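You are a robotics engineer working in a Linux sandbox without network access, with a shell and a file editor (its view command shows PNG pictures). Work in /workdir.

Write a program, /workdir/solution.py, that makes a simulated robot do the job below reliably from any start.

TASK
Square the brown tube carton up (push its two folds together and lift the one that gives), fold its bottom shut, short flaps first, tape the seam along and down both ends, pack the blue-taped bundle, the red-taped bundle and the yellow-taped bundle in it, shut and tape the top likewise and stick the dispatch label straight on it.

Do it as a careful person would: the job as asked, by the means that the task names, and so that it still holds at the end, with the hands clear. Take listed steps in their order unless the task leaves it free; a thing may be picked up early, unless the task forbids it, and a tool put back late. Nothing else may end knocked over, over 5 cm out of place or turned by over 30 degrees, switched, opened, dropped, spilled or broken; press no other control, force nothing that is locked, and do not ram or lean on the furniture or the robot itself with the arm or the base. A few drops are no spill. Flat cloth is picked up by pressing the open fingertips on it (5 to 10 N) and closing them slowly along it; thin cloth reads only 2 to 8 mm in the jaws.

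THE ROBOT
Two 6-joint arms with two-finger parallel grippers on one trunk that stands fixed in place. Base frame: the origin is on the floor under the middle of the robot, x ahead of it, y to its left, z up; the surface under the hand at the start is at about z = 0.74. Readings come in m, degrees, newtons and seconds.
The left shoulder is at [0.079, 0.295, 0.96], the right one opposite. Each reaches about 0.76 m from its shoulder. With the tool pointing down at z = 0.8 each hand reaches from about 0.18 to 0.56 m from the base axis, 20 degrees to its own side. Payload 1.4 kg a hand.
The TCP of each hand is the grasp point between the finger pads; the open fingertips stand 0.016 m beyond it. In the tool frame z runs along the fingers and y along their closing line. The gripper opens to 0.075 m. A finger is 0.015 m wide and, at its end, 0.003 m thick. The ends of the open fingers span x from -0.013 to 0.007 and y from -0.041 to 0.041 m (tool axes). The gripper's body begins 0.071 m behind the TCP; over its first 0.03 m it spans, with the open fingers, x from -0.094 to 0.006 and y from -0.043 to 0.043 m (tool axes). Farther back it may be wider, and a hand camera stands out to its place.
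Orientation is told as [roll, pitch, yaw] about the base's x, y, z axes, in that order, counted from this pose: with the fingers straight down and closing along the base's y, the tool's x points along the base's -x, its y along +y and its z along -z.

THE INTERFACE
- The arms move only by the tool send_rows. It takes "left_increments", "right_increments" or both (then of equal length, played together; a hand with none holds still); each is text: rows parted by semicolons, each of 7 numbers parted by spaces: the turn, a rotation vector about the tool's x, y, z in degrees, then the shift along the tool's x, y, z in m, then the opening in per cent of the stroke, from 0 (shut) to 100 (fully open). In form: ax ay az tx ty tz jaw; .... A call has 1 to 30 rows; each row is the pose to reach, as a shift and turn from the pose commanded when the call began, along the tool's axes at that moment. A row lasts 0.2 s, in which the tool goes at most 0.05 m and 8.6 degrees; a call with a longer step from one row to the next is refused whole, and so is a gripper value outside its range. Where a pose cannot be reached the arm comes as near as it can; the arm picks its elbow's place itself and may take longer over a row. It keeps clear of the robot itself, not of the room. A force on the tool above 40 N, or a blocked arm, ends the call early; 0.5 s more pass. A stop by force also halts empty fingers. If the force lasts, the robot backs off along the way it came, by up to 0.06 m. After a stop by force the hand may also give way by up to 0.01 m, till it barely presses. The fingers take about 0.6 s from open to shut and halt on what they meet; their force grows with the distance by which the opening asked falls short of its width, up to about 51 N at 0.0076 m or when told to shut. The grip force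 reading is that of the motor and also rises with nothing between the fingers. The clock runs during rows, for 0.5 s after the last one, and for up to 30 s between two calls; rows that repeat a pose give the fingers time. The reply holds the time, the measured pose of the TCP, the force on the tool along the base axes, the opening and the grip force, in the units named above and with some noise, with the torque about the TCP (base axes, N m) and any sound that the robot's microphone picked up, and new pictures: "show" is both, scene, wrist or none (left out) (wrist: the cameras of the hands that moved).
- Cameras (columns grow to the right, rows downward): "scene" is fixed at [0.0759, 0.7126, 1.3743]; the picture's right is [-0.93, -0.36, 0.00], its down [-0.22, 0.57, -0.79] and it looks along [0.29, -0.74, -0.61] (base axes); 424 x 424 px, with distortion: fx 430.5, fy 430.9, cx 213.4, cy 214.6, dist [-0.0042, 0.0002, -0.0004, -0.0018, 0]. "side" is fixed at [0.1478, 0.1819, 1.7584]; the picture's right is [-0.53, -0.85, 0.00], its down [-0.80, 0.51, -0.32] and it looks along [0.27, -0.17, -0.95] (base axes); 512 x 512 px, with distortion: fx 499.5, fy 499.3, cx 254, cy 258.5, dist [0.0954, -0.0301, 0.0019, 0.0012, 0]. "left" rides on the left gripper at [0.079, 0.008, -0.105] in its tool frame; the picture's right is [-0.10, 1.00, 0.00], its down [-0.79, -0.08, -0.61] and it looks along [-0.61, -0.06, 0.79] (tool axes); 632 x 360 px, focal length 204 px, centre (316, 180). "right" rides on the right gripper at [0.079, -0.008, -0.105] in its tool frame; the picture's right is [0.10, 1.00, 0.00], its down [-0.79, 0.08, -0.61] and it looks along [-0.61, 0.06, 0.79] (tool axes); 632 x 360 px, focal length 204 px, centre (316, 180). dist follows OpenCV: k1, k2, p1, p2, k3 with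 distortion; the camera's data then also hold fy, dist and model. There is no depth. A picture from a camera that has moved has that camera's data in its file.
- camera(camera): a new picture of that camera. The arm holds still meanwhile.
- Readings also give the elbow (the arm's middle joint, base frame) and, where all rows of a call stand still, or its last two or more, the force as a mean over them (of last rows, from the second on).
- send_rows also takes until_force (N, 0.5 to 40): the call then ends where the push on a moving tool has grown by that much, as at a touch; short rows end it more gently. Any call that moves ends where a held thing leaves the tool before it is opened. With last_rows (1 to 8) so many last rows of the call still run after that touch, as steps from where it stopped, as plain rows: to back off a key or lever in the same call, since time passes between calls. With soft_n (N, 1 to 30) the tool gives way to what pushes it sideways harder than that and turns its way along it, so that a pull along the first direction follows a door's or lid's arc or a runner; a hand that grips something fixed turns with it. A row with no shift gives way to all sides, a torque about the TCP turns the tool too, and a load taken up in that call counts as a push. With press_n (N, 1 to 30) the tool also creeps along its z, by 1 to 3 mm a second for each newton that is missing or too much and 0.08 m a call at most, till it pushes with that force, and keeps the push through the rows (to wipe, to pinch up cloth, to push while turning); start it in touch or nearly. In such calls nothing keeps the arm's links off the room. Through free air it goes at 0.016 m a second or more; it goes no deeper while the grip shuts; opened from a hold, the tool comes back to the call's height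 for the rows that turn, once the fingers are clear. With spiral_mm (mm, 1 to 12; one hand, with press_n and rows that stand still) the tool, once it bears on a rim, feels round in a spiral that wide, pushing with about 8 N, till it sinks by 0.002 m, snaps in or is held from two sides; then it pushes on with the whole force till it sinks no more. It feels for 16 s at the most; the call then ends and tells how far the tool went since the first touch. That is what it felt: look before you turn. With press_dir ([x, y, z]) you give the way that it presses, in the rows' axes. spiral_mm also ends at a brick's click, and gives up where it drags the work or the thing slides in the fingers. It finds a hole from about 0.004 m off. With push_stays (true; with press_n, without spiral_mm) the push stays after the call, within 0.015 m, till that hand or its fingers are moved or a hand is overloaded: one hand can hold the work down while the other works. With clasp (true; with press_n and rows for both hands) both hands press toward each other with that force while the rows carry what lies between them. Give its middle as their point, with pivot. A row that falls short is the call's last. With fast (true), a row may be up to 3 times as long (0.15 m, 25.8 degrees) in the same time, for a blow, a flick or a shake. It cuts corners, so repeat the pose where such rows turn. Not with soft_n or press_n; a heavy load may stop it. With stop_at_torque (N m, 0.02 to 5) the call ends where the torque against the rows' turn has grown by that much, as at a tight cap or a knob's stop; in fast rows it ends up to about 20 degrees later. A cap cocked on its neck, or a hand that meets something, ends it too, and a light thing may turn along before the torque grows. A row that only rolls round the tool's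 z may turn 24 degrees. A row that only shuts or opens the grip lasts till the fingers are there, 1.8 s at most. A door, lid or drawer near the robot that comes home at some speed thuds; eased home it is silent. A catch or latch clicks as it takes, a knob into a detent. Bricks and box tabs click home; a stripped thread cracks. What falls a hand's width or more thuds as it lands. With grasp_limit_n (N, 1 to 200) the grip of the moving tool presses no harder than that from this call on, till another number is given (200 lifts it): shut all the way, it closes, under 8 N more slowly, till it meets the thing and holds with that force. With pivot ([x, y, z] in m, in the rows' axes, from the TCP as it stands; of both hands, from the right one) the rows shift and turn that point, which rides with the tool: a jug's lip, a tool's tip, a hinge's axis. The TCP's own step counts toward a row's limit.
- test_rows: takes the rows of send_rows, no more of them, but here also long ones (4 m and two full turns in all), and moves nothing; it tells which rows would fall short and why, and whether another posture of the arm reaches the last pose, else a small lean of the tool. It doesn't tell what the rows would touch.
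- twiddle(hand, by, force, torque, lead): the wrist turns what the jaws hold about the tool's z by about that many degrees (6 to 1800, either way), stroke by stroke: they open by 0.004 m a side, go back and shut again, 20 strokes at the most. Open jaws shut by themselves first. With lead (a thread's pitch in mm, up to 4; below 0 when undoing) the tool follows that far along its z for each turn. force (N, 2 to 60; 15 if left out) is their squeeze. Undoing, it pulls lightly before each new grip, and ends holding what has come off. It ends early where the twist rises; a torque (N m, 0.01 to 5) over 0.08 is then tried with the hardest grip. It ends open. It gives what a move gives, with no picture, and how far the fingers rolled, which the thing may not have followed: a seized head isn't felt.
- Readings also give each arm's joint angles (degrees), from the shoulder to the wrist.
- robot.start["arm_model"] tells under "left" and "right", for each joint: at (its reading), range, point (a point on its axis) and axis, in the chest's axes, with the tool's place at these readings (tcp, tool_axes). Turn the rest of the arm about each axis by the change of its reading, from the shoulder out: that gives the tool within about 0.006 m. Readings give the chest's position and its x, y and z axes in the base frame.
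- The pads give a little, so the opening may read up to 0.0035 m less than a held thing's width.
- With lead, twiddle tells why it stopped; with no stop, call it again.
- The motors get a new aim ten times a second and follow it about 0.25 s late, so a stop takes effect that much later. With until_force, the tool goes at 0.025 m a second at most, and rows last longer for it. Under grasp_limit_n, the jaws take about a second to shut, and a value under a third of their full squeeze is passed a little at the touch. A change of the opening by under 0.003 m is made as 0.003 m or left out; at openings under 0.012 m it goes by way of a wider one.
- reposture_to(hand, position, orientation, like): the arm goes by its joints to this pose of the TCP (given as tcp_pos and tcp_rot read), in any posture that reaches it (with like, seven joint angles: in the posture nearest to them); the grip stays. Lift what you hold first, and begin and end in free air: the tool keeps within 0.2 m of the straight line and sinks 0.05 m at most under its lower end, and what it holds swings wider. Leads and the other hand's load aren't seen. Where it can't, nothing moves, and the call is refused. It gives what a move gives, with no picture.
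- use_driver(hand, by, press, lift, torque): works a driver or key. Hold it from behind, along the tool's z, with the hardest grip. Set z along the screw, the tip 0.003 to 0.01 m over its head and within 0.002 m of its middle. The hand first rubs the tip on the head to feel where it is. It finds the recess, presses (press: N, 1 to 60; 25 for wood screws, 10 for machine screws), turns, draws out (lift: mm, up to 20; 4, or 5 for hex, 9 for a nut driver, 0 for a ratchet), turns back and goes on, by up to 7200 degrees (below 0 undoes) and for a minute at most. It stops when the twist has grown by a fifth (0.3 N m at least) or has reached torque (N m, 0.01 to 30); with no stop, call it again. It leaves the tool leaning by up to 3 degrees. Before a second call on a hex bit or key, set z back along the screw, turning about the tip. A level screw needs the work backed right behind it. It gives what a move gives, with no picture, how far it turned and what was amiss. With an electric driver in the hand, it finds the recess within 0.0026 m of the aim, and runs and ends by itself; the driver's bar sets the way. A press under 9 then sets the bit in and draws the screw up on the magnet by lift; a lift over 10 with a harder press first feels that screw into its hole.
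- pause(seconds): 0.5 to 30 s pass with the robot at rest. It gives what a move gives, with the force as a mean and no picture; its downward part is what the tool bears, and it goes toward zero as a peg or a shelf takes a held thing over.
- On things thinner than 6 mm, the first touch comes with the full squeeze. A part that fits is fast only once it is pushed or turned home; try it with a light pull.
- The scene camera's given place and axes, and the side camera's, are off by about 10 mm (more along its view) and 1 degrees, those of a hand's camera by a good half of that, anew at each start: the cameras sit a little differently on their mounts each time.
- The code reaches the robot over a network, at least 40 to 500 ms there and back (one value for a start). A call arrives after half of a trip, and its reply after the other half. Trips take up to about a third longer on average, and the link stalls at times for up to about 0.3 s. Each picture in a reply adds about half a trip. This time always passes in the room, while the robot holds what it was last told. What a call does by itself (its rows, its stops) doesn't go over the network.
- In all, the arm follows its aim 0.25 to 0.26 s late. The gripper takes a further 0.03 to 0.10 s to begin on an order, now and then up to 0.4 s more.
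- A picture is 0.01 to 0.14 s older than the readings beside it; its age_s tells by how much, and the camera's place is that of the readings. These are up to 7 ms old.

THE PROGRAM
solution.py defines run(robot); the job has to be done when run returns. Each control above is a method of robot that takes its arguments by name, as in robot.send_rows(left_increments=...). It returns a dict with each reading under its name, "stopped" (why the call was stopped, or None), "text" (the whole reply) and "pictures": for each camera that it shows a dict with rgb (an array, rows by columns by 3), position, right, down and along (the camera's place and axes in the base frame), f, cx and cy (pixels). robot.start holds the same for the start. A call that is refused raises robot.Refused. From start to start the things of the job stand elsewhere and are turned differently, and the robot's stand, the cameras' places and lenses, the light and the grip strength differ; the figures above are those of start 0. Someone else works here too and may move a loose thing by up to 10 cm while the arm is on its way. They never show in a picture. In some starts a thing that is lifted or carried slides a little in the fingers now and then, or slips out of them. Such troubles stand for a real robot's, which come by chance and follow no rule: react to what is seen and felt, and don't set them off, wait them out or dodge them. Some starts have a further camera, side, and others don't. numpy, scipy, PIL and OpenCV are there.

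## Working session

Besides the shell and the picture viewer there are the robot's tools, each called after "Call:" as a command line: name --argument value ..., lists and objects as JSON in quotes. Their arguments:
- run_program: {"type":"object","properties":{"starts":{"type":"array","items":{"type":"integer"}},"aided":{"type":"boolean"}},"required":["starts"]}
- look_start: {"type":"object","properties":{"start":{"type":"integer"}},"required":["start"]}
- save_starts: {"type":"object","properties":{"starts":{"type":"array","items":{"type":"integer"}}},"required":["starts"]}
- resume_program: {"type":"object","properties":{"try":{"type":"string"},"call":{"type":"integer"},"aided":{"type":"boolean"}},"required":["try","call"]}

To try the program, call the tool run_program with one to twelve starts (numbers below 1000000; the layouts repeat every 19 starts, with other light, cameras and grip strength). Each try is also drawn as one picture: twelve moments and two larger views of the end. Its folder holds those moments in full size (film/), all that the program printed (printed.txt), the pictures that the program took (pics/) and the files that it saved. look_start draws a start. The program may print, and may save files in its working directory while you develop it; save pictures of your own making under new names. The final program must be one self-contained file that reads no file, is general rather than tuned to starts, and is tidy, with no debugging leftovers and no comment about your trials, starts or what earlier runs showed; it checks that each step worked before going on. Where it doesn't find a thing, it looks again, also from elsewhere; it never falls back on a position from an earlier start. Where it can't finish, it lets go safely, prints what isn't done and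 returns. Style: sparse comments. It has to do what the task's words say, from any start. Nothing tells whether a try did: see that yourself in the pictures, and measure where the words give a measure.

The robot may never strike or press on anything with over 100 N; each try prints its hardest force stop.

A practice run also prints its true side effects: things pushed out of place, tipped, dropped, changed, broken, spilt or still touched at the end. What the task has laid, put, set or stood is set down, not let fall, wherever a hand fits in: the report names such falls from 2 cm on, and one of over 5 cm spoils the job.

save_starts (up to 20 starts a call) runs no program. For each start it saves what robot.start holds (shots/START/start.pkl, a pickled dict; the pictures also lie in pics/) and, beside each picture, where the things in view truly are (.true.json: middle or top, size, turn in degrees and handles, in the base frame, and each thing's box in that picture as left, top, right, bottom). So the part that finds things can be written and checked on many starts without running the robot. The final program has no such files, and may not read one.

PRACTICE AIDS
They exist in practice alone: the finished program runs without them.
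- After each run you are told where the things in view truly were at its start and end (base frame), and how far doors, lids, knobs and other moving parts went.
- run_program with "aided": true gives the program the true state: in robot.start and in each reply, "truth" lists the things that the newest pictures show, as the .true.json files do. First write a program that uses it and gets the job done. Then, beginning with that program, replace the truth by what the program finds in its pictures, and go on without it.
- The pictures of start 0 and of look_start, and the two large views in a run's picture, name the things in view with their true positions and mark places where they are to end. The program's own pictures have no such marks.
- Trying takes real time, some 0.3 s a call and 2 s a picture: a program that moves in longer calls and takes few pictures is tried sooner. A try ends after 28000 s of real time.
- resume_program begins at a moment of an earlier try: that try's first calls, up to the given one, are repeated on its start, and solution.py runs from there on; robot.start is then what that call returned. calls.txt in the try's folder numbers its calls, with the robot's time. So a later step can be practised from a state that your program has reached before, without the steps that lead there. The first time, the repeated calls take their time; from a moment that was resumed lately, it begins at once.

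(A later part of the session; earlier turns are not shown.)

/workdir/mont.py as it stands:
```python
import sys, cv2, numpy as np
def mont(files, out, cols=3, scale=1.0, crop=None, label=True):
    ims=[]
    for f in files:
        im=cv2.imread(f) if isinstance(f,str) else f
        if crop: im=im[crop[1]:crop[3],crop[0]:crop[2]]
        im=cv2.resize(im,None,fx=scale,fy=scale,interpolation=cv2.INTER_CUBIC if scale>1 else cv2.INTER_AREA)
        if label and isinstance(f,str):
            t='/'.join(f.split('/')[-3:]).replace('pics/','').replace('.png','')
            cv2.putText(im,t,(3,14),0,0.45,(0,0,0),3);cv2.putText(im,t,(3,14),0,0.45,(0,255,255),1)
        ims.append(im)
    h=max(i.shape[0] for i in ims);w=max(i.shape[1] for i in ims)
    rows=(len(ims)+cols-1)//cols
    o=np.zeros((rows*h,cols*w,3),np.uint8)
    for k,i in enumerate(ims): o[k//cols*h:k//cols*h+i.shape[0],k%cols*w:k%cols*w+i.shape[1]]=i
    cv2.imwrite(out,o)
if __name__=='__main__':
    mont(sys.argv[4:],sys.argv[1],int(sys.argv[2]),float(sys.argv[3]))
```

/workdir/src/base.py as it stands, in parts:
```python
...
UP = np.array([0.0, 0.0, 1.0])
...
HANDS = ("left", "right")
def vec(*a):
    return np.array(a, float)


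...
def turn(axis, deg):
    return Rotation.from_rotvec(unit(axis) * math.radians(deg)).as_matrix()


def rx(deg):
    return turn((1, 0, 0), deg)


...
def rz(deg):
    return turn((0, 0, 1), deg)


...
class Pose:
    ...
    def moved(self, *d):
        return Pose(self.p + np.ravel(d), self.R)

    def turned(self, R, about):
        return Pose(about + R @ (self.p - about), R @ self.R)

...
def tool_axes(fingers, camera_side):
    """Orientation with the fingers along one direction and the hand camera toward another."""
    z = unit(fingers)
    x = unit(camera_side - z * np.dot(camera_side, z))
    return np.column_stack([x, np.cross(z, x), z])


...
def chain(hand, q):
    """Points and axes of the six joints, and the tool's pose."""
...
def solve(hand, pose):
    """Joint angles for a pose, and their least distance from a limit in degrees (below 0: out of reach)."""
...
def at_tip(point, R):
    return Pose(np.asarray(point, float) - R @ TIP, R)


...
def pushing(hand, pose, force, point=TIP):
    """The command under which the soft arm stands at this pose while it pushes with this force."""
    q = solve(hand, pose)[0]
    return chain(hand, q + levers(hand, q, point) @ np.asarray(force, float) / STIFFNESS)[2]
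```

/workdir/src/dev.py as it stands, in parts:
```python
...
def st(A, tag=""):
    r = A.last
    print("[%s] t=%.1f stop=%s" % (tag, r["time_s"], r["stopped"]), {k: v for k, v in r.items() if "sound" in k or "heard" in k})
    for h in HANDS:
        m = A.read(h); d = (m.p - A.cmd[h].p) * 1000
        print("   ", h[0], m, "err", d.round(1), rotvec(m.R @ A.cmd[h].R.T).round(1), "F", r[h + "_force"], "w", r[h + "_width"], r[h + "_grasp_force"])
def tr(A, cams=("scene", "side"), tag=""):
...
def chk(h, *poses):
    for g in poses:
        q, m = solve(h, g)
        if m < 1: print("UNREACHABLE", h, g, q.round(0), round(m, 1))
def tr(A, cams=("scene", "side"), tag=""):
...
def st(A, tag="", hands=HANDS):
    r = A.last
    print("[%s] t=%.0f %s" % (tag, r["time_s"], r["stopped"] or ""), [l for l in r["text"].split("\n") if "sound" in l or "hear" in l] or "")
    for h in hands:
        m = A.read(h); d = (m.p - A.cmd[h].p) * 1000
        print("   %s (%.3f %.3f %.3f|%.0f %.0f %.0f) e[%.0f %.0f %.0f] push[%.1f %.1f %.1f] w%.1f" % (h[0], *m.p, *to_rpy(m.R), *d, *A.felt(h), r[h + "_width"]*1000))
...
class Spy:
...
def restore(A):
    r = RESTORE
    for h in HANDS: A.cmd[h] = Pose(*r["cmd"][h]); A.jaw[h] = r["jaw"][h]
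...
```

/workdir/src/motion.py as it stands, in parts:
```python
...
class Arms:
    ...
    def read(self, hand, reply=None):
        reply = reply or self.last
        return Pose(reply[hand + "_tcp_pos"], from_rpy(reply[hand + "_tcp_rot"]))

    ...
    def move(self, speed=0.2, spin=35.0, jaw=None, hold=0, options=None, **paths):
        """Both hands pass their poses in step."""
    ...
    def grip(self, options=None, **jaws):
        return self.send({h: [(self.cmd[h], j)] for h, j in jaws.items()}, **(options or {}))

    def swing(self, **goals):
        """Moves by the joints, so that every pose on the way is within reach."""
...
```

View /workdir/v/a.png

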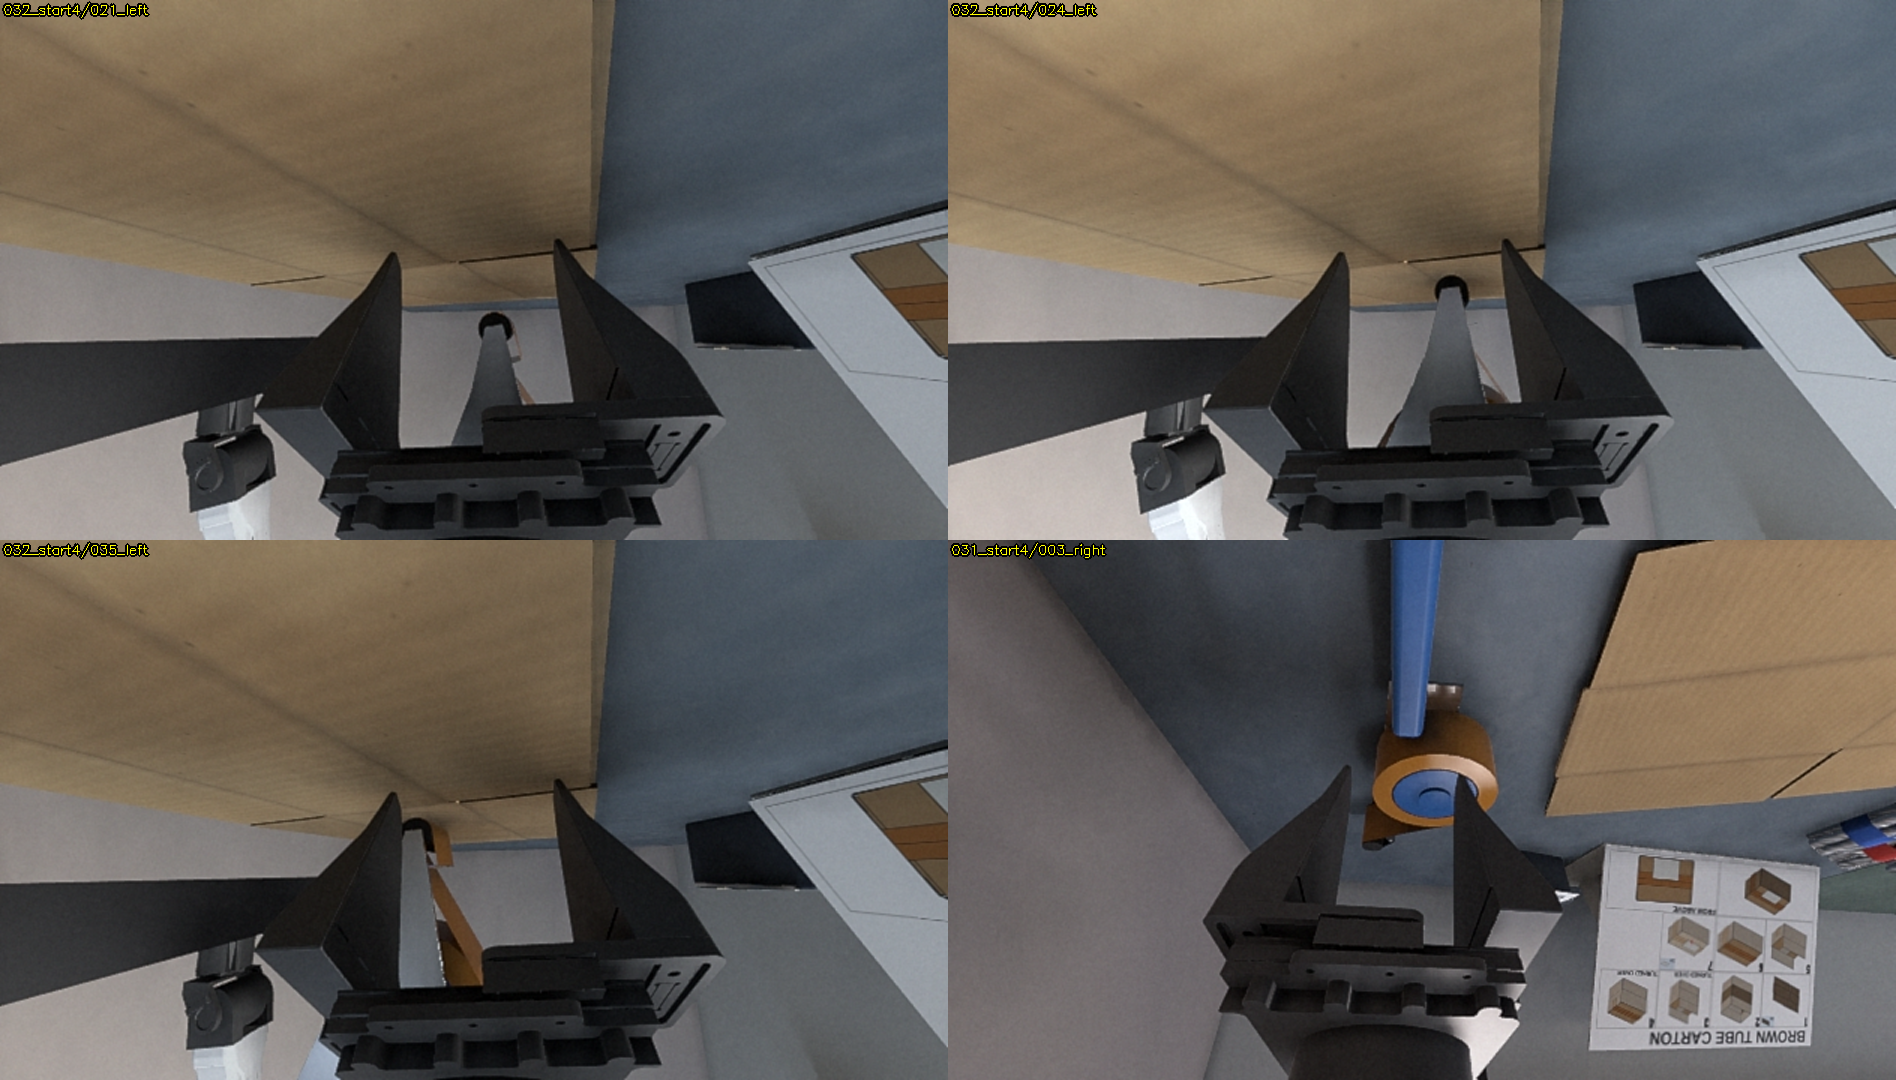

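```bash
cd /workdir; python3 - <<'E'
import cv2,numpy as np
a=cv2.imread('shots/11/pics/000_left.png')[140:360,320:632]; a=cv2.rotate(a,cv2.ROTATE_180)
b=cv2.imread('shots/11/pics/000_side.png')[255:512,0:290]
a=cv2.resize(a,None,fx=3,fy=3,interpolation=cv2.INTER_CUBIC); b=cv2.resize(b,None,fx=3,fy=3,interpolation=cv2.INTER_CUBIC)
H=max(a.shape[0],b.shape[0]); o=np.zeros((H,a.shape[1]+b.shape[1],3),np.uint8); o[:a.shape[0],:a.shape[1]]=a; o[:b.shape[0],a.shape[1]:]=b
cv2.imwrite('v/a.png',o)
E
```

```text
(no output)
```

View /workdir/v/a.png

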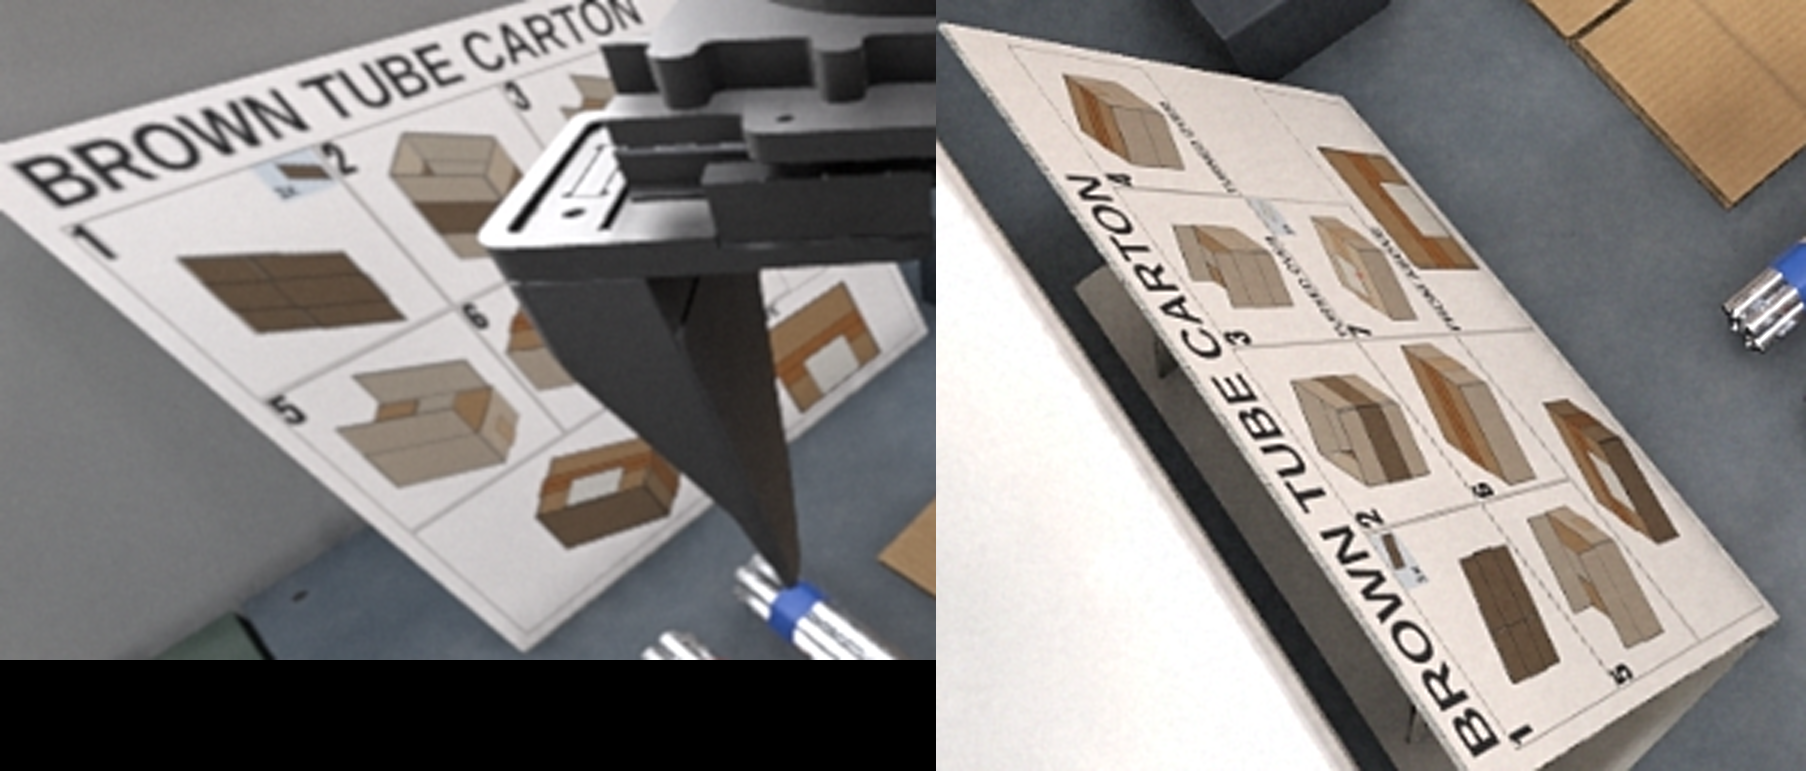

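```bash
cd /workdir
cat > src/space.py <<'E'


# ---------------------------------------------------------------- room to move

TABLE = 0.74
HAND_BALLS = np.array([
    (-0.003, 0, 0.008, 0.008), (-0.010, 0, -0.008, 0.013), (-0.022, 0, -0.026, 0.016), (-0.045, 0, -0.046, 0.018),
    (-0.012, 0, -0.050, 0.020), (-0.075, 0.024, -0.088, 0.022), (-0.075, -0.024, -0.088, 0.022),
    (-0.012, 0.024, -0.088, 0.022), (-0.012, -0.024, -0.088, 0.022), (-0.044, 0, -0.125, 0.038),
    (0.035, 0, -0.112, 0.015), (0.082, 0, -0.109, 0.027)])
FINGER_BALLS = 5


class Box:
    def __init__(self, pose, half):
        self.pose, self.half = pose, np.array(half, float)

    def distance(self, points):
        d = np.abs((points - self.pose.p) @ self.pose.R) - self.half
        return np.linalg.norm(np.maximum(d, 0), axis=-1) + np.minimum(d.max(-1), 0)


BEAM = Box(Pose((0.06, 0, 0.805)), (0.12, 0.41, 0.03))
MAST = Box(Pose((-0.047, 0, 1.3)), (0.035, 0.035, 0.5))


def balls(hand, q):
    """The hand and the arm from the elbow on, as rows of centre and radius."""
    points, _, pose = chain(hand, q)
    elbow, knuckle, wrist = points[2:5]
    arm = [(*wrist, 0.042), (*knuckle, 0.045)] + [(*(elbow + t * (knuckle - elbow)), 0.045) for t in (0, 0.25, 0.5, 0.75)]
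    return np.vstack([np.column_stack([pose @ HAND_BALLS[:, :3], HAND_BALLS[:, 3]]), arm])


def room(spheres, boxes):
    return min((b.distance(spheres[:, :3]) - spheres[:, 3]).min() for b in boxes)


def apart(a, b):
    return (np.linalg.norm(a[:, None, :3] - b[None, :, :3], axis=2) - a[:, None, 3] - b[None, :, 3]).min()
E
cat > mk.sh <<'E'
#!/bin/bash
cd /workdir; cat src/base.py src/space.py src/motion.py src/dev.py "$@" > solution.py; python3 -m py_compile solution.py
E
cat src/base.py src/space.py > lib.py
cat > t.py <<'E'
from lib import *
import itertools
np.set_printoptions(precision=3,suppress=True,linewidth=200)
FLOOR=Box(Pose((0.5,0,0.24)),(1,1,0.5))
# K frame: x along the long wall (toward robot's right when lying), y toward top flaps, z up when lying
CORN = np.array([(a*0.124,b*0.131,c*0.084) for a in (1,-1) for b in (1,-1) for c in (1,-1)])
def path(p0,y0,p1,y1,n=6):
    out=[]
    for t in np.linspace(0,1,n+1):
        R=rz(y0+(y1-y0)*t)@rx(-90*t); p=vec(*(vec(*p0)+t*(vec(*p1)-vec(*p0))),0); p[2]=0.74-(CORN@R.T)[:,2].min()
        out.append(Pose(p,R))
    return out
res=[]
for hand in HANDS:
  for y0 in (-100,):
    for y1 in range(-200,21,20):
      P=path((0.44,0.0),y0,(0.40,0.0),y1)
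      for head in (-55,-40,-20,0,20,40,55):
        for u in (-0.06,0,0.06):
          if u*head>0: continue
          for cam in (1,-1):
            for bend in (0,25):
              f=vec(-math.sin(math.radians(head)),math.cos(math.radians(head)),0)
              G=at_tip((u,-0.1305+0.03,0.0818),tool_axes(f,cam*np.cross(f,UP)))
              m=99
              for i,K in enumerate(P):
                Gb=G.turned(rx(-bend*(1-i/6*2)),vec(0,-0.0505,0.0818))
                q,mm=solve(hand,K@Gb); m=min(m,mm)
                if m<0: break
                m=min(m,1000*room(balls(hand,q)[5:],[FLOOR,BEAM]))
              if m>0: res.append((round(m,1),hand,y0,y1,head,u,cam,bend))
res.sort(reverse=True)
for r in res[:25]: print(r)
print([r for r in res if r[-1]==0][:10])
E
time python3 t.py
```

```text
(np.float64(42.9), 'right', -100, -80, 40, -0.06, 1, 25)
(np.float64(42.9), 'right', -100, -100, 40, -0.06, 1, 25)
(np.float64(42.9), 'right', -100, -120, 40, -0.06, 1, 25)
(41.4, 'right', -100, -140, 40, -0.06, 1, 25)
(np.float64(36.6), 'right', -100, -80, 20, 0, 1, 25)
(np.float64(36.6), 'right', -100, -100, 20, 0, 1, 25)
(35.6, 'right', -100, -60, 40, -0.06, 1, 25)
(33.2, 'right', -100, -120, 20, 0, 1, 25)
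(np.float64(33.0), 'right', -100, -80, 55, -0.06, 1, 25)
(np.float64(33.0), 'right', -100, -100, 55, -0.06, 1, 25)
(np.float64(33.0), 'right', -100, -120, 55, -0.06, 1, 25)
(np.float64(33.0), 'right', -100, -140, 55, -0.06, 1, 25)
(np.float64(33.0), 'right', -100, -160, 55, -0.06, 1, 25)
(np.float64(33.0), 'right', -100, -180, 55, -0.06, 1, 25)
(np.float64(32.8), 'right', -100, -60, 55, -0.06, 1, 25)
(32.2, 'right', -100, -60, 20, 0, 1, 25)
(30.7, 'left', -100, -140, 0, 0.06, -1, 25)
(30.4, 'right', -100, -160, 40, -0.06, 1, 25)
(np.float64(29.0), 'left', -100, -100, 0, -0.06, -1, 25)
(np.float64(29.0), 'left', -100, -120, 0, -0.06, -1, 25)
(np.float64(28.8), 'right', -100, -80, 40, 0, 1, 25)
(np.float64(28.8), 'right', -100, -100, 40, 0, 1, 25)
(np.float64(28.8), 'right', -100, -120, 40, 0, 1, 25)
(np.float64(28.8), 'right', -100, -140, 40, 0, 1, 25)
(np.float64(28.8), 'right', -100, -160, 40, 0, 1, 25)
[]
real	0m1.019s
user	0m1.019s
sys	0m0.084s
```

```bash
cd /workdir; cat > exp/up5.py <<'E'

CORN = np.array([(a*0.124,b*0.131,c*0.084) for a in (1,-1) for b in (1,-1) for c in (1,-1)])
def run(robot):
    robot = Spy(robot); A = Arms(robot); restore(A)
    r = A.read('right'); A.move(right=r.moved(0,-0.08,0.04), speed=0.1)
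    T = tr(A, ('left','scene'))
    c = T['brown tube carton']; th = T['brown tube carton left wall']['now']
    K = Pose(c['centre'], rz(c['yaw'])) @ Pose((0.16*math.cos(math.radians(th)),0,0.0018+0.16*math.sin(math.radians(th))-0.08))
    head, bend = 48, 22
    f = vec(-math.sin(math.radians(head)), math.cos(math.radians(head)), 0)
    G = at_tip((-0.06,-0.1305+0.03,0.0818), tool_axes(f, np.cross(f,UP)))
    hinge = vec(0,-0.0505,0.0818)
    path = []
    for t in np.linspace(0,1,11):
        R = rz(c['yaw'] + (-185-c['yaw'])*t) @ rx(-90*t)
        p = K.p + t*(vec(0.40,-0.02,0)-K.p); p[2] = 0.74 - (CORN@R.T)[:,2].min()
        path.append(Pose(p,R) @ G.turned(rx(-bend*(1-1.6*t)), hinge))
    chk('right', *path)
    first = path[0].moved(0,0,-0.012)
    pre = first@Pose((0,0,-0.05)); chk('right',pre)
    A.swing(right=pre.moved(0,-0.03,0.06)); A.grip(right=70); A.move(right=pre, speed=0.1); A.move(right=first, speed=0.05); st(A,'at',['right']); tr(A,('right',))
    A.move(right=path[0], jaw=dict(right=0), hold=3); st(A,'shut',['right']); tr(A,('right',))
    for part in (path[1:4],path[4:8],path[8:]):
        A.move(right=[pushing('right',P,(0,0,0.6)) for P in part], speed=0.08, spin=25); st(A,'turn',['right']); tr(A,('right','scene'))
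    A.grip(right=60); A.move(right=path[-1]@Pose((0,0,-0.07)), speed=0.06); T=tr(A,('right','scene','side')); print(T['brown tube carton'])
E
./mk.sh exp/r.py exp/up5.py; head -c 300 exp/r.py
```

```text
RESTORE = {'cmd': {'left': ([0.4752, 0.2755, 0.8744], [[-0.9999863, 0.0042891, 0.0030032], [0.0, 0.5735764, -0.819152], [-0.005236, -0.8191408, -0.5735686]]), 'right': ([0.443684, -0.121984, 0.893796], [[-0.9896765, -0.0, 0.1433194], [0.0373585, 0.9654291, 0.2579749], [-0.1383647, 0.2606659, -0.9554
```

Call:
resume_program --try "036_start5" --call 81 --aided true

```text
start 5: the program ran to its end; ended at 160 s after 24 calls; force stops 0; side effects: tube carton back bottom is still touched; picture: runs/042_start5/film.png
truly, at the start (base frame, m): brown tube carton middle [0.46, -0.09, 0.742], turned -90.0 degrees; blue-taped bundle middle [0.435, 0.068, 0.758], turned 86.0 degrees; brown tube carton inside top [0.415, -0.09, 0.823], turned -90.0 degrees; red-taped bundle middle [0.426, 0.141, 0.758], turned -94.0 degrees; yellow-taped bundle middle [0.574, 0.281, 0.758], turned -51.0 degrees; dispatch label middle [0.685, -0.3, 0.815], turned -90.0 degrees; brown tube carton front bottom flap middle [0.369, -0.09, 0.742], turned to 0.0 degrees (shut 90.0, open 0.0); brown tube carton left bottom flap middle [0.373, -0.05, 0.748], turned to 0.0 degrees (shut 90.0, open 0.0); brown tube carton back bottom flap middle [0.369, -0.25, 0.751], turned to 0.0 degrees (shut 90.0, open 0.0); brown tube carton left wall middle [0.46, -0.05, 0.748], turned to 2.0 degrees (shut 90.0, open 0.0); brown tube carton back wall middle [0.46, -0.25, 0.751], turned to 178.0 degrees (shut 90.0, open 0.0); brown tube carton front top flap middle [0.551, -0.09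, 0.742], turned to 0.0 degrees (shut 90.0, open 0.0); brown tube carton left top flap middle [0.547, -0.05, 0.748], turned to 0.0 degrees (shut 90.0, open 0.0); brown tube carton back top flap middle [0.551, -0.25, 0.751], turned to 0.0 degrees (shut 90.0, open 0.0); leaflet middle [0.0, 0.799, 0.873], turned 0.0 degrees
truly, at the end (base frame, m): brown tube carton middle [0.53, -0.031, 0.849], turned 167.0 degrees; blue-taped bundle middle [0.37, 0.31, 0.758], turned 90.0 degrees; brown tube carton inside top [0.52, -0.074, 0.931], turned 167.0 degrees; red-taped bundle middle [0.368, 0.38, 0.758], turned -90.0 degrees; yellow-taped bundle middle [0.58, 0.308, 0.758], turned -66.0 degrees; dispatch label middle [0.685, -0.3, 0.815], turned -90.0 degrees; brown tube carton back bottom flap middle [0.437, -0.084, 1.005], turned to -3.0 degrees (shut 90.0, open 0.0); brown tube carton right bottom flap middle [0.371, -0.006, 0.961], turned to 0.8 degrees (shut 90.0, open 0.0); brown tube carton back wall middle [0.426, -0.13, 0.927], turned to 119.3 degrees (shut 90.0, open 0.0); brown tube carton right wall middle [0.36, -0.052, 0.888], turned to 60.7 degrees (shut 90.0, open 0.0); brown tube carton back top flap middle [0.415, -0.178, 0.85], turned to -0.0 degrees (shut 90.0, open 0.0); brown tube carton front bottom flap middle [0.541, 0.017, 0.926], turned to 0.2 degrees (shut 90.0, open 0.0); brown tube carton right top flap middle [0.349, -0.098, 0.814], turned to 0.2 degrees (shut 90.0, open 0.0); brown tube carton left bottom flap middle [0.607, -0.063, 0.962], turned to 0.9 degrees (shut 90.0, open 0.0); brown tube carton left wall middle [0.596, -0.109, 0.889], turned to 60.7 degrees (shut 90.0, open 0.0); brown tube carton front top flap middle [0.518,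 -0.081, 0.774], turned to 2.8 degrees (shut 90.0, open 0.0)
truly, parts that move: brown tube carton front bottom flap turns from 90 (shut) to 0 (open) degrees: 0 at the start, 0 to 0.2 on the way, 0.2 at the end; brown tube carton left bottom flap turns from 90 (shut) to 0 (open) degrees: 0 at the start, 0 to 0.9 on the way, 0.9 at the end; brown tube carton back bottom flap turns from 90 (shut) to 0 (open) degrees: 0 at the start, -15.2 to 0.9 on the way, -3 at the end; brown tube carton left wall turns from 90 (shut) to 0 (open) degrees: 2 at the start, 2 to 91.1 on the way, 60.7 at the end; brown tube carton back wall turns from 90 (shut) to 0 (open) degrees: 178 at the start, 88.9 to 178 on the way, 119.3 at the end; brown tube carton front top flap turns from 90 (shut) to 0 (open) degrees: 0 at the start, 0 to 9.7 on the way, 2.8 at the end; brown tube carton left top flap turns from 90 (shut) to 0 (open) degrees: 0 at the start, 0 to 0.1 on the way, 0.1 at the end; brown tube carton back top flap turns from 90 (shut) to 0 (open) degrees: 0 at the start, 0 to 0 on the way, -0 at the end
   T  ([0.439, 0.016, 0.742], -100.0, 0) [0.395, 0.023, 0.823] kb=-1 kt=-0 kw=99 ft=1 lb=1 lt=0 lw=81 rb=1 rt=0 rw=81
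[at] t=144  
   r (0.338 0.054 0.915|-75 -16 126) e[-1 -1 -1] push[1.2 0.9 -0.6] w53.1
   T  ([0.439, 0.016, 0.742], -100.0, 0) None kb=-1 kt=-0 kw=99 fb=0 ft=1 lb=1 lt=0 lw=81 rb=1 rt=0 rw=81
[shut] t=146  
   r (0.341 0.053 0.933|-76 -14 126) e[2 -2 5] push[1.0 1.3 -1.8] w3.0
   T  ([0.437, 0.025, 0.747], -101.0, 4) None kb=-15 kt=-0 kw=103 fb=0 ft=4 lb=1 lt=0 lw=77 rb=1 rt=0 rw=77
[turn] t=149  
   r (0.406 0.059 1.008|-63 -27 96) e[-3 1 -4] push[0.6 -0.0 -0.4] w2.6
   T  ([0.427, 0.06, 0.806], -126.0, 30) [0.427, 0.057, 0.899] kb=-8 kt=-0 kw=110 fb=0 lb=1 lt=0 lw=70 rb=1 rt=0 rw=70
[turn] t=152  
   r (0.459 -0.023 1.030|-42 -39 51) e[-3 -4 -2] push[0.4 0.7 -0.4] w2.6
   T  ([0.467, 0.037, 0.843], -161.0, 52) [0.478, 0.001, 0.928] kb=-6 kt=-0 kw=117 fb=0 lb=1 lt=0 lw=63 rb=1 rt=0 rw=63
[turn] t=156  
   r (0.431 -0.097 0.999|-23 -45 14) e[-11 -5 17] push[9.0 0.3 -7.1] w2.6
   T  ([0.52, -0.04, 0.863], 176.0, 76) [0.515, -0.108, 0.927] kb=1 kt=-0 kw=146 fb=0 ft=10 lb=1 lw=34 rb=1 rt=0 rw=34
   T  ([0.53, -0.031, 0.849], 167.0, 57) [0.52, -0.074, 0.931] kb=-3 kt=-0 kw=119 fb=0 ft=3 lb=1 lw=61 rb=1 rt=0 rw=61
{'name': 'brown tube carton', 'centre': [0.53, -0.031, 0.849], 'size': [0.24, 0.101, 0.004], 'yaw': 167.0, 'tilt': 57, 'foot_top_z': [0.806, 0.893]}
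```

```bash
cd /workdir; ls runs/042_start5/film; python3 mont.py v/a.png 3 1.0 $(ls runs/042_start5/film/* | tail -6)
```

```text
00_126s.png
01_134s.png
02_134s.png
03_134s.png
04_142s.png
05_149s.png
06_149s.png
07_153s.png
08_156s.png
09_160s.png
10_160s.png
11_160s.png
```

View /workdir/v/a.png

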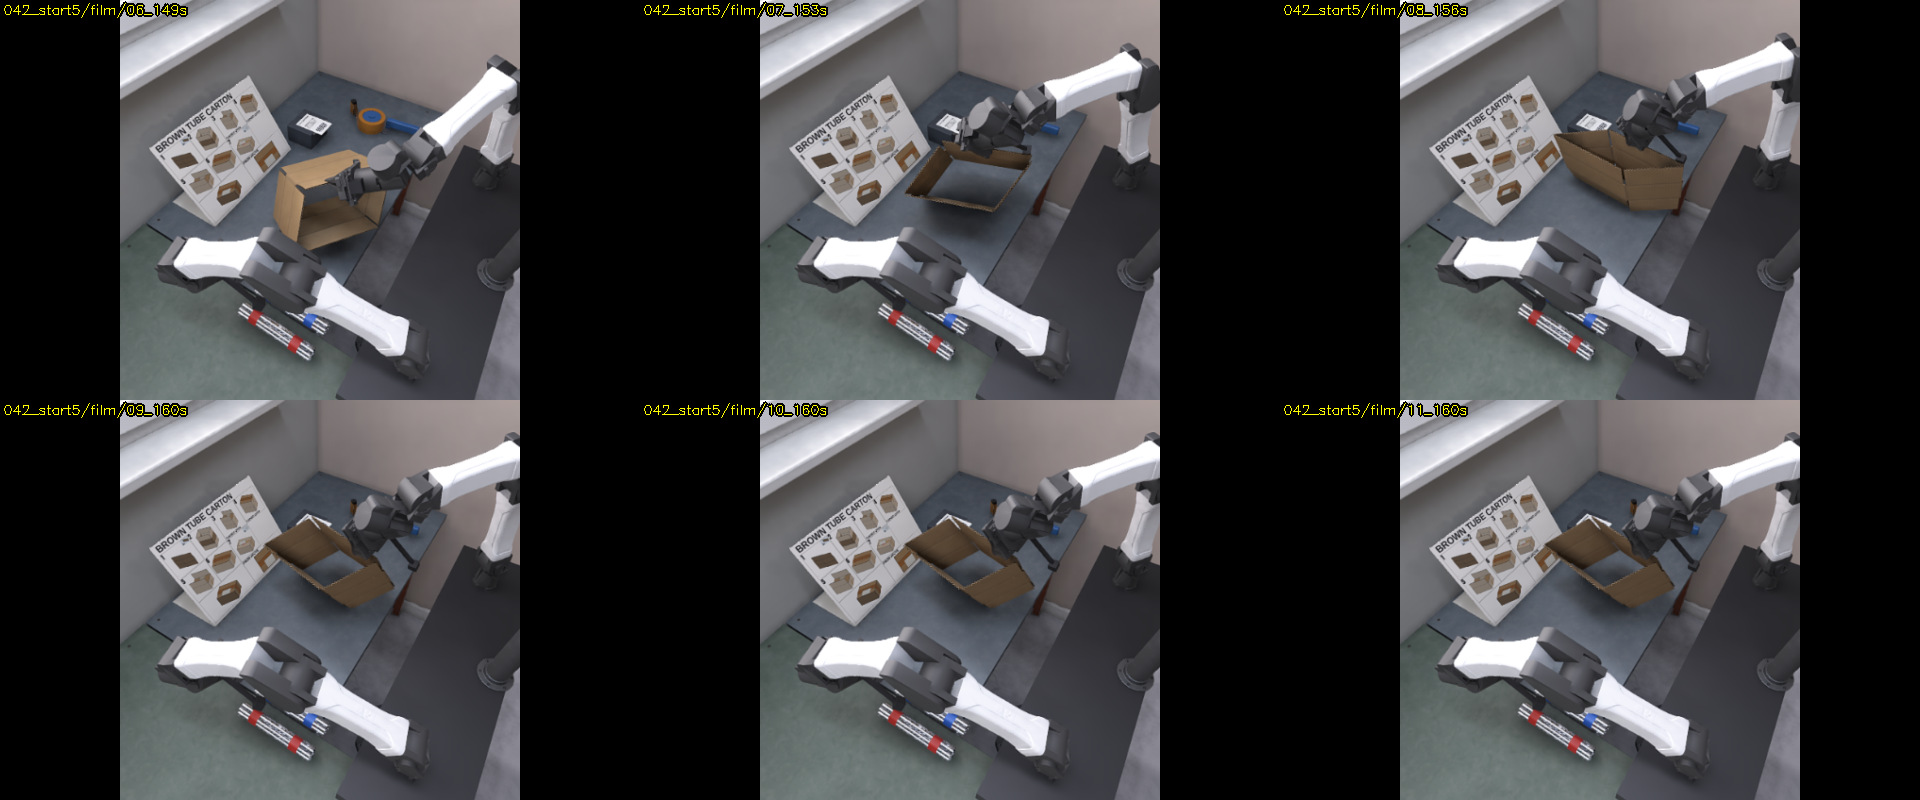

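```bash
cd /workdir; cat > exp/up5.py <<'E'

CORN = np.array([(a*0.124,b*0.131,c*0.084) for a in (1,-1) for b in (1,-1) for c in (1,-1)])
def run(robot):
    robot = Spy(robot); A = Arms(robot); restore(A)
    r = A.read('right'); A.move(right=r.moved(0,-0.08,0.04), speed=0.1)
    T = tr(A, ('left','scene'))
    c = T['brown tube carton']; th = T['brown tube carton left wall']['now']
    K = Pose(c['centre'], rz(c['yaw'])) @ Pose((0.16*math.cos(math.radians(th)),0,0.0018+0.16*math.sin(math.radians(th))-0.08))
    head, bend = 48, 18
    f = vec(-math.sin(math.radians(head)), math.cos(math.radians(head)), 0)
    G = at_tip((-0.045,-0.1305+0.035,0.0818), tool_axes(f, np.cross(f,UP)))
    hinge = vec(0,-0.0505,0.0818)
    def carried(t, tilt, lift):
        R = rz(c['yaw'] + (-185-c['yaw'])*t) @ rx(-tilt)
        p = K.p + t*(vec(0.40,-0.02,0)-K.p); p[2] = 0.74 + lift - (CORN@R.T)[:,2].min()
        return Pose(p,R)
    first = K@G.turned(rx(-bend), hinge)
    path = [carried(t, 20+60*t, 0.04)@G for t in np.linspace(0,1,7)]
    chk('right', first, *path)
    pre = first.moved(0,0,-0.012)@Pose((0,0,-0.05)); chk('right',pre)
    A.swing(right=pre.moved(0,-0.03,0.06)); A.grip(right=70); A.move(right=pre, speed=0.1); A.move(right=first.moved(0,0,-0.012), speed=0.05)
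    A.move(right=first, jaw=dict(right=0), hold=3); st(A,'shut',['right']); tr(A,('right',))
    for part in (path[:1],path[1:4],path[4:]):
        A.move(right=[pushing('right',P,(0,0,1)) for P in part], speed=0.08, spin=25); st(A,'turn',['right']); tr(A,('right','scene'))
    E = carried(1,90,0); pivot = E@vec(0,0.131,-0.082)
    arc = [E.turned(turn(E.R[:,0], 90-a), pivot) @ G.turned(rx(a-80), hinge) for a in (70,80,90)]; chk('right',*arc)
    A.move(right=arc[0], speed=0.05); st(A,'touch',['right']); tr(A,('right','scene'))
    A.move(right=arc[1:], speed=0.05); st(A,'down',['right']); tr(A,('right','scene'))
    A.grip(right=60); A.move(right=arc[-1]@Pose((0,0,-0.07)), speed=0.06); T=tr(A,('right','scene','side')); print(T['brown tube carton'])
E
./mk.sh exp/r.py exp/up5.py
```

```text
(no output)
```

Call:
resume_program --try "036_start5" --call 81 --aided true

```text
start 5: the program ran to its end; ended at 167 s after 29 calls; force stops 0; side effects: none; picture: runs/043_start5/film.png
truly, at the start (base frame, m): brown tube carton middle [0.46, -0.09, 0.742], turned -90.0 degrees; blue-taped bundle middle [0.435, 0.068, 0.758], turned 86.0 degrees; brown tube carton inside top [0.415, -0.09, 0.823], turned -90.0 degrees; red-taped bundle middle [0.426, 0.141, 0.758], turned -94.0 degrees; yellow-taped bundle middle [0.574, 0.281, 0.758], turned -51.0 degrees; dispatch label middle [0.685, -0.3, 0.815], turned -90.0 degrees; brown tube carton front bottom flap middle [0.369, -0.09, 0.742], turned to 0.0 degrees (shut 90.0, open 0.0); brown tube carton left bottom flap middle [0.373, -0.05, 0.748], turned to 0.0 degrees (shut 90.0, open 0.0); brown tube carton back bottom flap middle [0.369, -0.25, 0.751], turned to 0.0 degrees (shut 90.0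, open 0.0); brown tube carton left wall middle [0.46, -0.05, 0.748], turned to 2.0 degrees (shut 90.0, open 0.0); brown tube carton back wall middle [0.46, -0.25, 0.751], turned to 178.0 degrees (shut 90.0, open 0.0); brown tube carton front top flap middle [0.551, -0.09, 0.742], turned to 0.0 degrees (shut 90.0, open 0.0); brown tube carton left top flap middle [0.547, -0.05, 0.748], turned to 0.0 degrees (shut 90.0, open 0.0); brown tube carton back top flap middle [0.551, -0.25, 0.751], turned to 0.0 degrees (shut 90.0, open 0.0); leaflet middle [0.0, 0.799, 0.873], turned 0.0 degrees
truly, at the end (base frame, m): brown tube carton middle [0.466, 0.012, 0.742], turned -101.0 degrees; blue-taped bundle middle [0.37, 0.31, 0.758], turned 90.0 degrees; red-taped bundle middle [0.368, 0.38, 0.758], turned -90.0 degrees; yellow-taped bundle middle [0.58, 0.308, 0.758], turned -66.0 degrees; dispatch label middle [0.685, -0.3, 0.815], turned -90.0 degrees; brown tube carton back bottom flap middle [0.373, 0.012, 0.903], turned to 1.6 degrees (shut 90.0, open 0.0); brown tube carton back wall middle [0.463, -0.006, 0.904], turned to 96.7 degrees (shut 90.0, open 0.0); brown tube carton left bottom flap middle [0.403, 0.14, 0.823], turned to 0.6 degrees (shut 90.0, open 0.0); brown tube carton left wall middle [0.489, 0.123, 0.823], turned to 83.3 degrees (shut 90.0, open 0.0); brown tube carton right bottom flap middle [0.355, -0.098, 0.823], turned to 1.2 degrees (shut 90.0, open 0.0); brown tube carton right wall middle [0.44, -0.116, 0.823], turned to 83.3 degrees (shut 90.0, open 0.0); brown tube carton left top flap middle [0.574, 0.105, 0.823], turned to 0.1 degrees (shut 90.0, open 0.0); brown tube carton back top flap middle [0.552, -0.024, 0.904], turned to -0.0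 degrees (shut 90.0, open 0.0); brown tube carton right top flap middle [0.526, -0.133, 0.823], turned to 0.0 degrees (shut 90.0, open 0.0); brown tube carton front bottom flap middle [0.377, 0.031, 0.742], turned to 0.2 degrees (shut 90.0, open 0.0); brown tube carton front top flap middle [0.556, -0.006, 0.743], turned to 1.2 degrees (shut 90.0, open 0.0)
truly, parts that move: brown tube carton front bottom flap turns from 90 (shut) to 0 (open) degrees: 0 at the start, 0 to 0.2 on the way, 0.2 at the end; brown tube carton left bottom flap turns from 90 (shut) to 0 (open) degrees: 0 at the start, 0 to 0.9 on the way, 0.6 at the end; brown tube carton back bottom flap turns from 90 (shut) to 0 (open) degrees: 0 at the start, -0.8 to 7.1 on the way, 1.6 at the end; brown tube carton left wall turns from 90 (shut) to 0 (open) degrees: 2 at the start, 2 to 103 on the way, 83.3 at the end; brown tube carton back wall turns from 90 (shut) to 0 (open) degrees: 178 at the start, 77 to 178 on the way, 96.7 at the end; brown tube carton front top flap turns from 90 (shut) to 0 (open) degrees: 0 at the start, 0 to 1.3 on the way, 1.2 at the end; brown tube carton left top flap turns from 90 (shut) to 0 (open) degrees: 0 at the start, 0 to 0.1 on the way, 0.1 at the end; brown tube carton back top flap turns from 90 (shut) to 0 (open) degrees: 0 at the start, 0 to 0 on the way, -0 at the end
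   T  ([0.439, 0.016, 0.742], -100.0, 0) [0.395, 0.023, 0.823] kb=-1 kt=-0 kw=99 ft=1 lb=1 lt=0 lw=81 rb=1 rt=0 rw=81
[shut] t=146  
   r (0.339 0.041 0.919|-78 -14 127) e[-1 1 -2] push[0.2 -0.3 -0.8] w0.0
   T  ([0.466, 0.012, 0.742], -101.0, 0) None kb=2 kt=-0 kw=96 fb=0 ft=1 lb=1 lt=0 lw=84 rb=1 rt=0 rw=84
[turn] t=148  
   r (0.371 0.037 1.022|-78 -15 127) e[-1 1 -4] push[0.4 0.2 -0.5] w0.0
   T  ([0.466, 0.012, 0.742], -101.0, 0) None kb=2 kt=-0 kw=97 fb=0 ft=1 lb=1 lt=0 lw=83 rb=1 rt=0 rw=83
[turn] t=152  
   r (0.439 0.010 1.074|-53 -36 74) e[-2 1 0] push[-0.2 -0.4 -0.3] w0.0
   T  ([0.466, 0.012, 0.742], -101.0, 0) None kb=2 kt=-0 kw=97 fb=0 ft=1 lb=1 lt=0 lw=83 rb=1 rt=0 rw=83
[turn] t=156  
   r (0.429 -0.083 1.044|-14 -48 6) e[1 2 -1] push[-0.4 -0.2 0.2] w0.0
   T  ([0.466, 0.012, 0.742], -101.0, 0) None kb=2 kt=-0 kw=97 fb=0 ft=1 lb=1 lt=0 lw=83 rb=1 rt=0 rw=83
[touch] t=159  
   r (0.430 -0.025 1.020|-14 -47 6) e[-1 -2 -0] push[-1.4 -0.3 1.4] w0.0
   T  ([0.466, 0.012, 0.742], -101.0, 0) None kb=2 kt=-0 kw=97 fb=0 ft=1 lb=1 lt=0 lw=83 rb=1 rt=0 rw=83
[down] t=162  
   r (0.424 -0.094 0.975|-15 -47 6) e[-1 1 -0] push[1.2 0.1 -1.1] w0.0
   T  ([0.466, 0.012, 0.742], -101.0, 0) None kb=2 kt=-0 kw=97 fb=0 ft=1 lb=1 lt=0 lw=83 rb=1 rt=0 rw=83
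   T  ([0.466, 0.012, 0.742], -101.0, 0) None kb=2 kt=-0 kw=97 fb=0 ft=1 lb=1 lt=0 lw=83 rb=1 rt=0 rw=83
{'name': 'brown tube carton', 'centre': [0.466, 0.012, 0.742], 'size': [0.24, 0.101, 0.004], 'yaw': -101.0, 'tilt': 0, 'foot_top_z': [0.74, 0.743]}
```

```bash
cd /workdir; cat > t.py <<'E'
from lib import *
np.set_printoptions(precision=3,suppress=True,linewidth=200)
FLOOR=Box(Pose((0.5,0,0.24)),(1,1,0.5))
CORN = np.array([(a*0.124,b*0.131,c*0.084) for a in (1,-1) for b in (1,-1) for c in (1,-1)])
hinge=vec(0,-0.0505,0.0818)
res=[]
K=Pose((0.44,0.0,0.824),rz(-100))
for hand in HANDS:
  for y1 in (-190,-170,-150,-10):
      def carried(t,tilt,lift):
        R=rz(-100+(y1+100)*t)@rx(-tilt); p=K.p+t*(vec(0.40,-0.02,0)-K.p); p[2]=0.74+lift-(CORN@R.T)[:,2].min(); return Pose(p,R)
      for head in (-40,-30,-20,-10,0,10,20,30,40):
        for u in (-0.06,-0.03,0,0.03,0.06):
          for cam in (1,-1):
            for bend,end in ((15,75),(20,70),(20,80)):
              f=vec(-math.sin(math.radians(head)),math.cos(math.radians(head)),0)
              G=at_tip((u,-0.1305+0.035,0.0818),tool_axes(f,cam*np.cross(f,UP)))
              first=K@G.turned(rx(-bend),hinge)
              P=[first,first@Pose((0,0,-0.05))]+[carried(t,20+(end-20)*t,0.03)@G for t in (0,.33,.66,1)]+[carried(1,90,0)@G.turned(rx(90-end),hinge)]
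              m=99
              for i,g in enumerate(P):
                q,mm=solve(hand,g); m=min(m,mm)
                if m<0: break
                b=balls(hand,q)[5:]
                m=min(m,1000*room(b,[FLOOR,BEAM]))
                if i==0: m=min(m,1000*room(balls(hand,solve(hand,g.moved(0,0,-0.012))[0])[5:],[Box(K,(0.124,0.131,0.084))]))
              if m>0: res.append((round(float(m),1),hand,y1,head,u,cam,bend,end))
res.sort(reverse=True)
for y1 in (-190,-170,-150,-10):
  for r in [r for r in res if r[2]==y1][:6]: print(r)
E
time python3 t.py
```

```text
(12.4, 'right', -190, 40, 0.03, 1, 20, 80)
(8.4, 'right', -190, 40, 0.03, 1, 15, 75)
(6.7, 'right', -190, 30, 0.03, 1, 20, 80)
(6.4, 'right', -190, 30, 0.06, 1, 20, 80)
(6.2, 'right', -190, 40, 0.06, 1, 20, 80)
(3.3, 'right', -190, 40, 0.06, 1, 15, 75)
(22.4, 'right', -170, 30, 0.03, 1, 20, 80)
(16.2, 'right', -170, 30, 0.03, 1, 15, 75)
(15.9, 'right', -170, 30, 0.06, 1, 20, 80)
(12.7, 'right', -170, 30, 0.06, 1, 15, 75)
(12.4, 'right', -170, 40, 0.03, 1, 20, 80)
(12.4, 'right', -170, 40, 0.03, 1, 20, 70)
(22.4, 'right', -150, 30, 0.03, 1, 20, 80)
(22.4, 'right', -150, 30, 0.03, 1, 20, 70)
(19.4, 'right', -150, 30, 0.03, 1, 15, 75)
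(17.5, 'right', -150, 20, 0.06, 1, 20, 80)
(15.9, 'right', -150, 30, 0.06, 1, 20, 80)
(15.9, 'right', -150, 30, 0.06, 1, 20, 70)
(8.1, 'left', -10, -30, 0, -1, 20, 80)
(5.1, 'left', -10, -20, -0.06, -1, 20, 80)
(4.6, 'left', -10, -30, 0.03, -1, 20, 80)
(4.3, 'left', -10, -30, 0, -1, 15, 75)
(3.8, 'left', -10, -30, -0.03, -1, 20, 80)
(2.8, 'left', -10, -20, -0.03, -1, 20, 80)
real	0m1.698s
user	0m1.806s
sys	0m0.056s
```

```bash
cd /workdir; sed -i 's/head, bend = 48, 18/head, bend = 33, 20/; s/at_tip((-0.045,/at_tip((0.035,/; s/-185-c/-178-c/' exp/up5.py; ./mk.sh exp/r.py exp/up5.py
```

```text
(no output)
```

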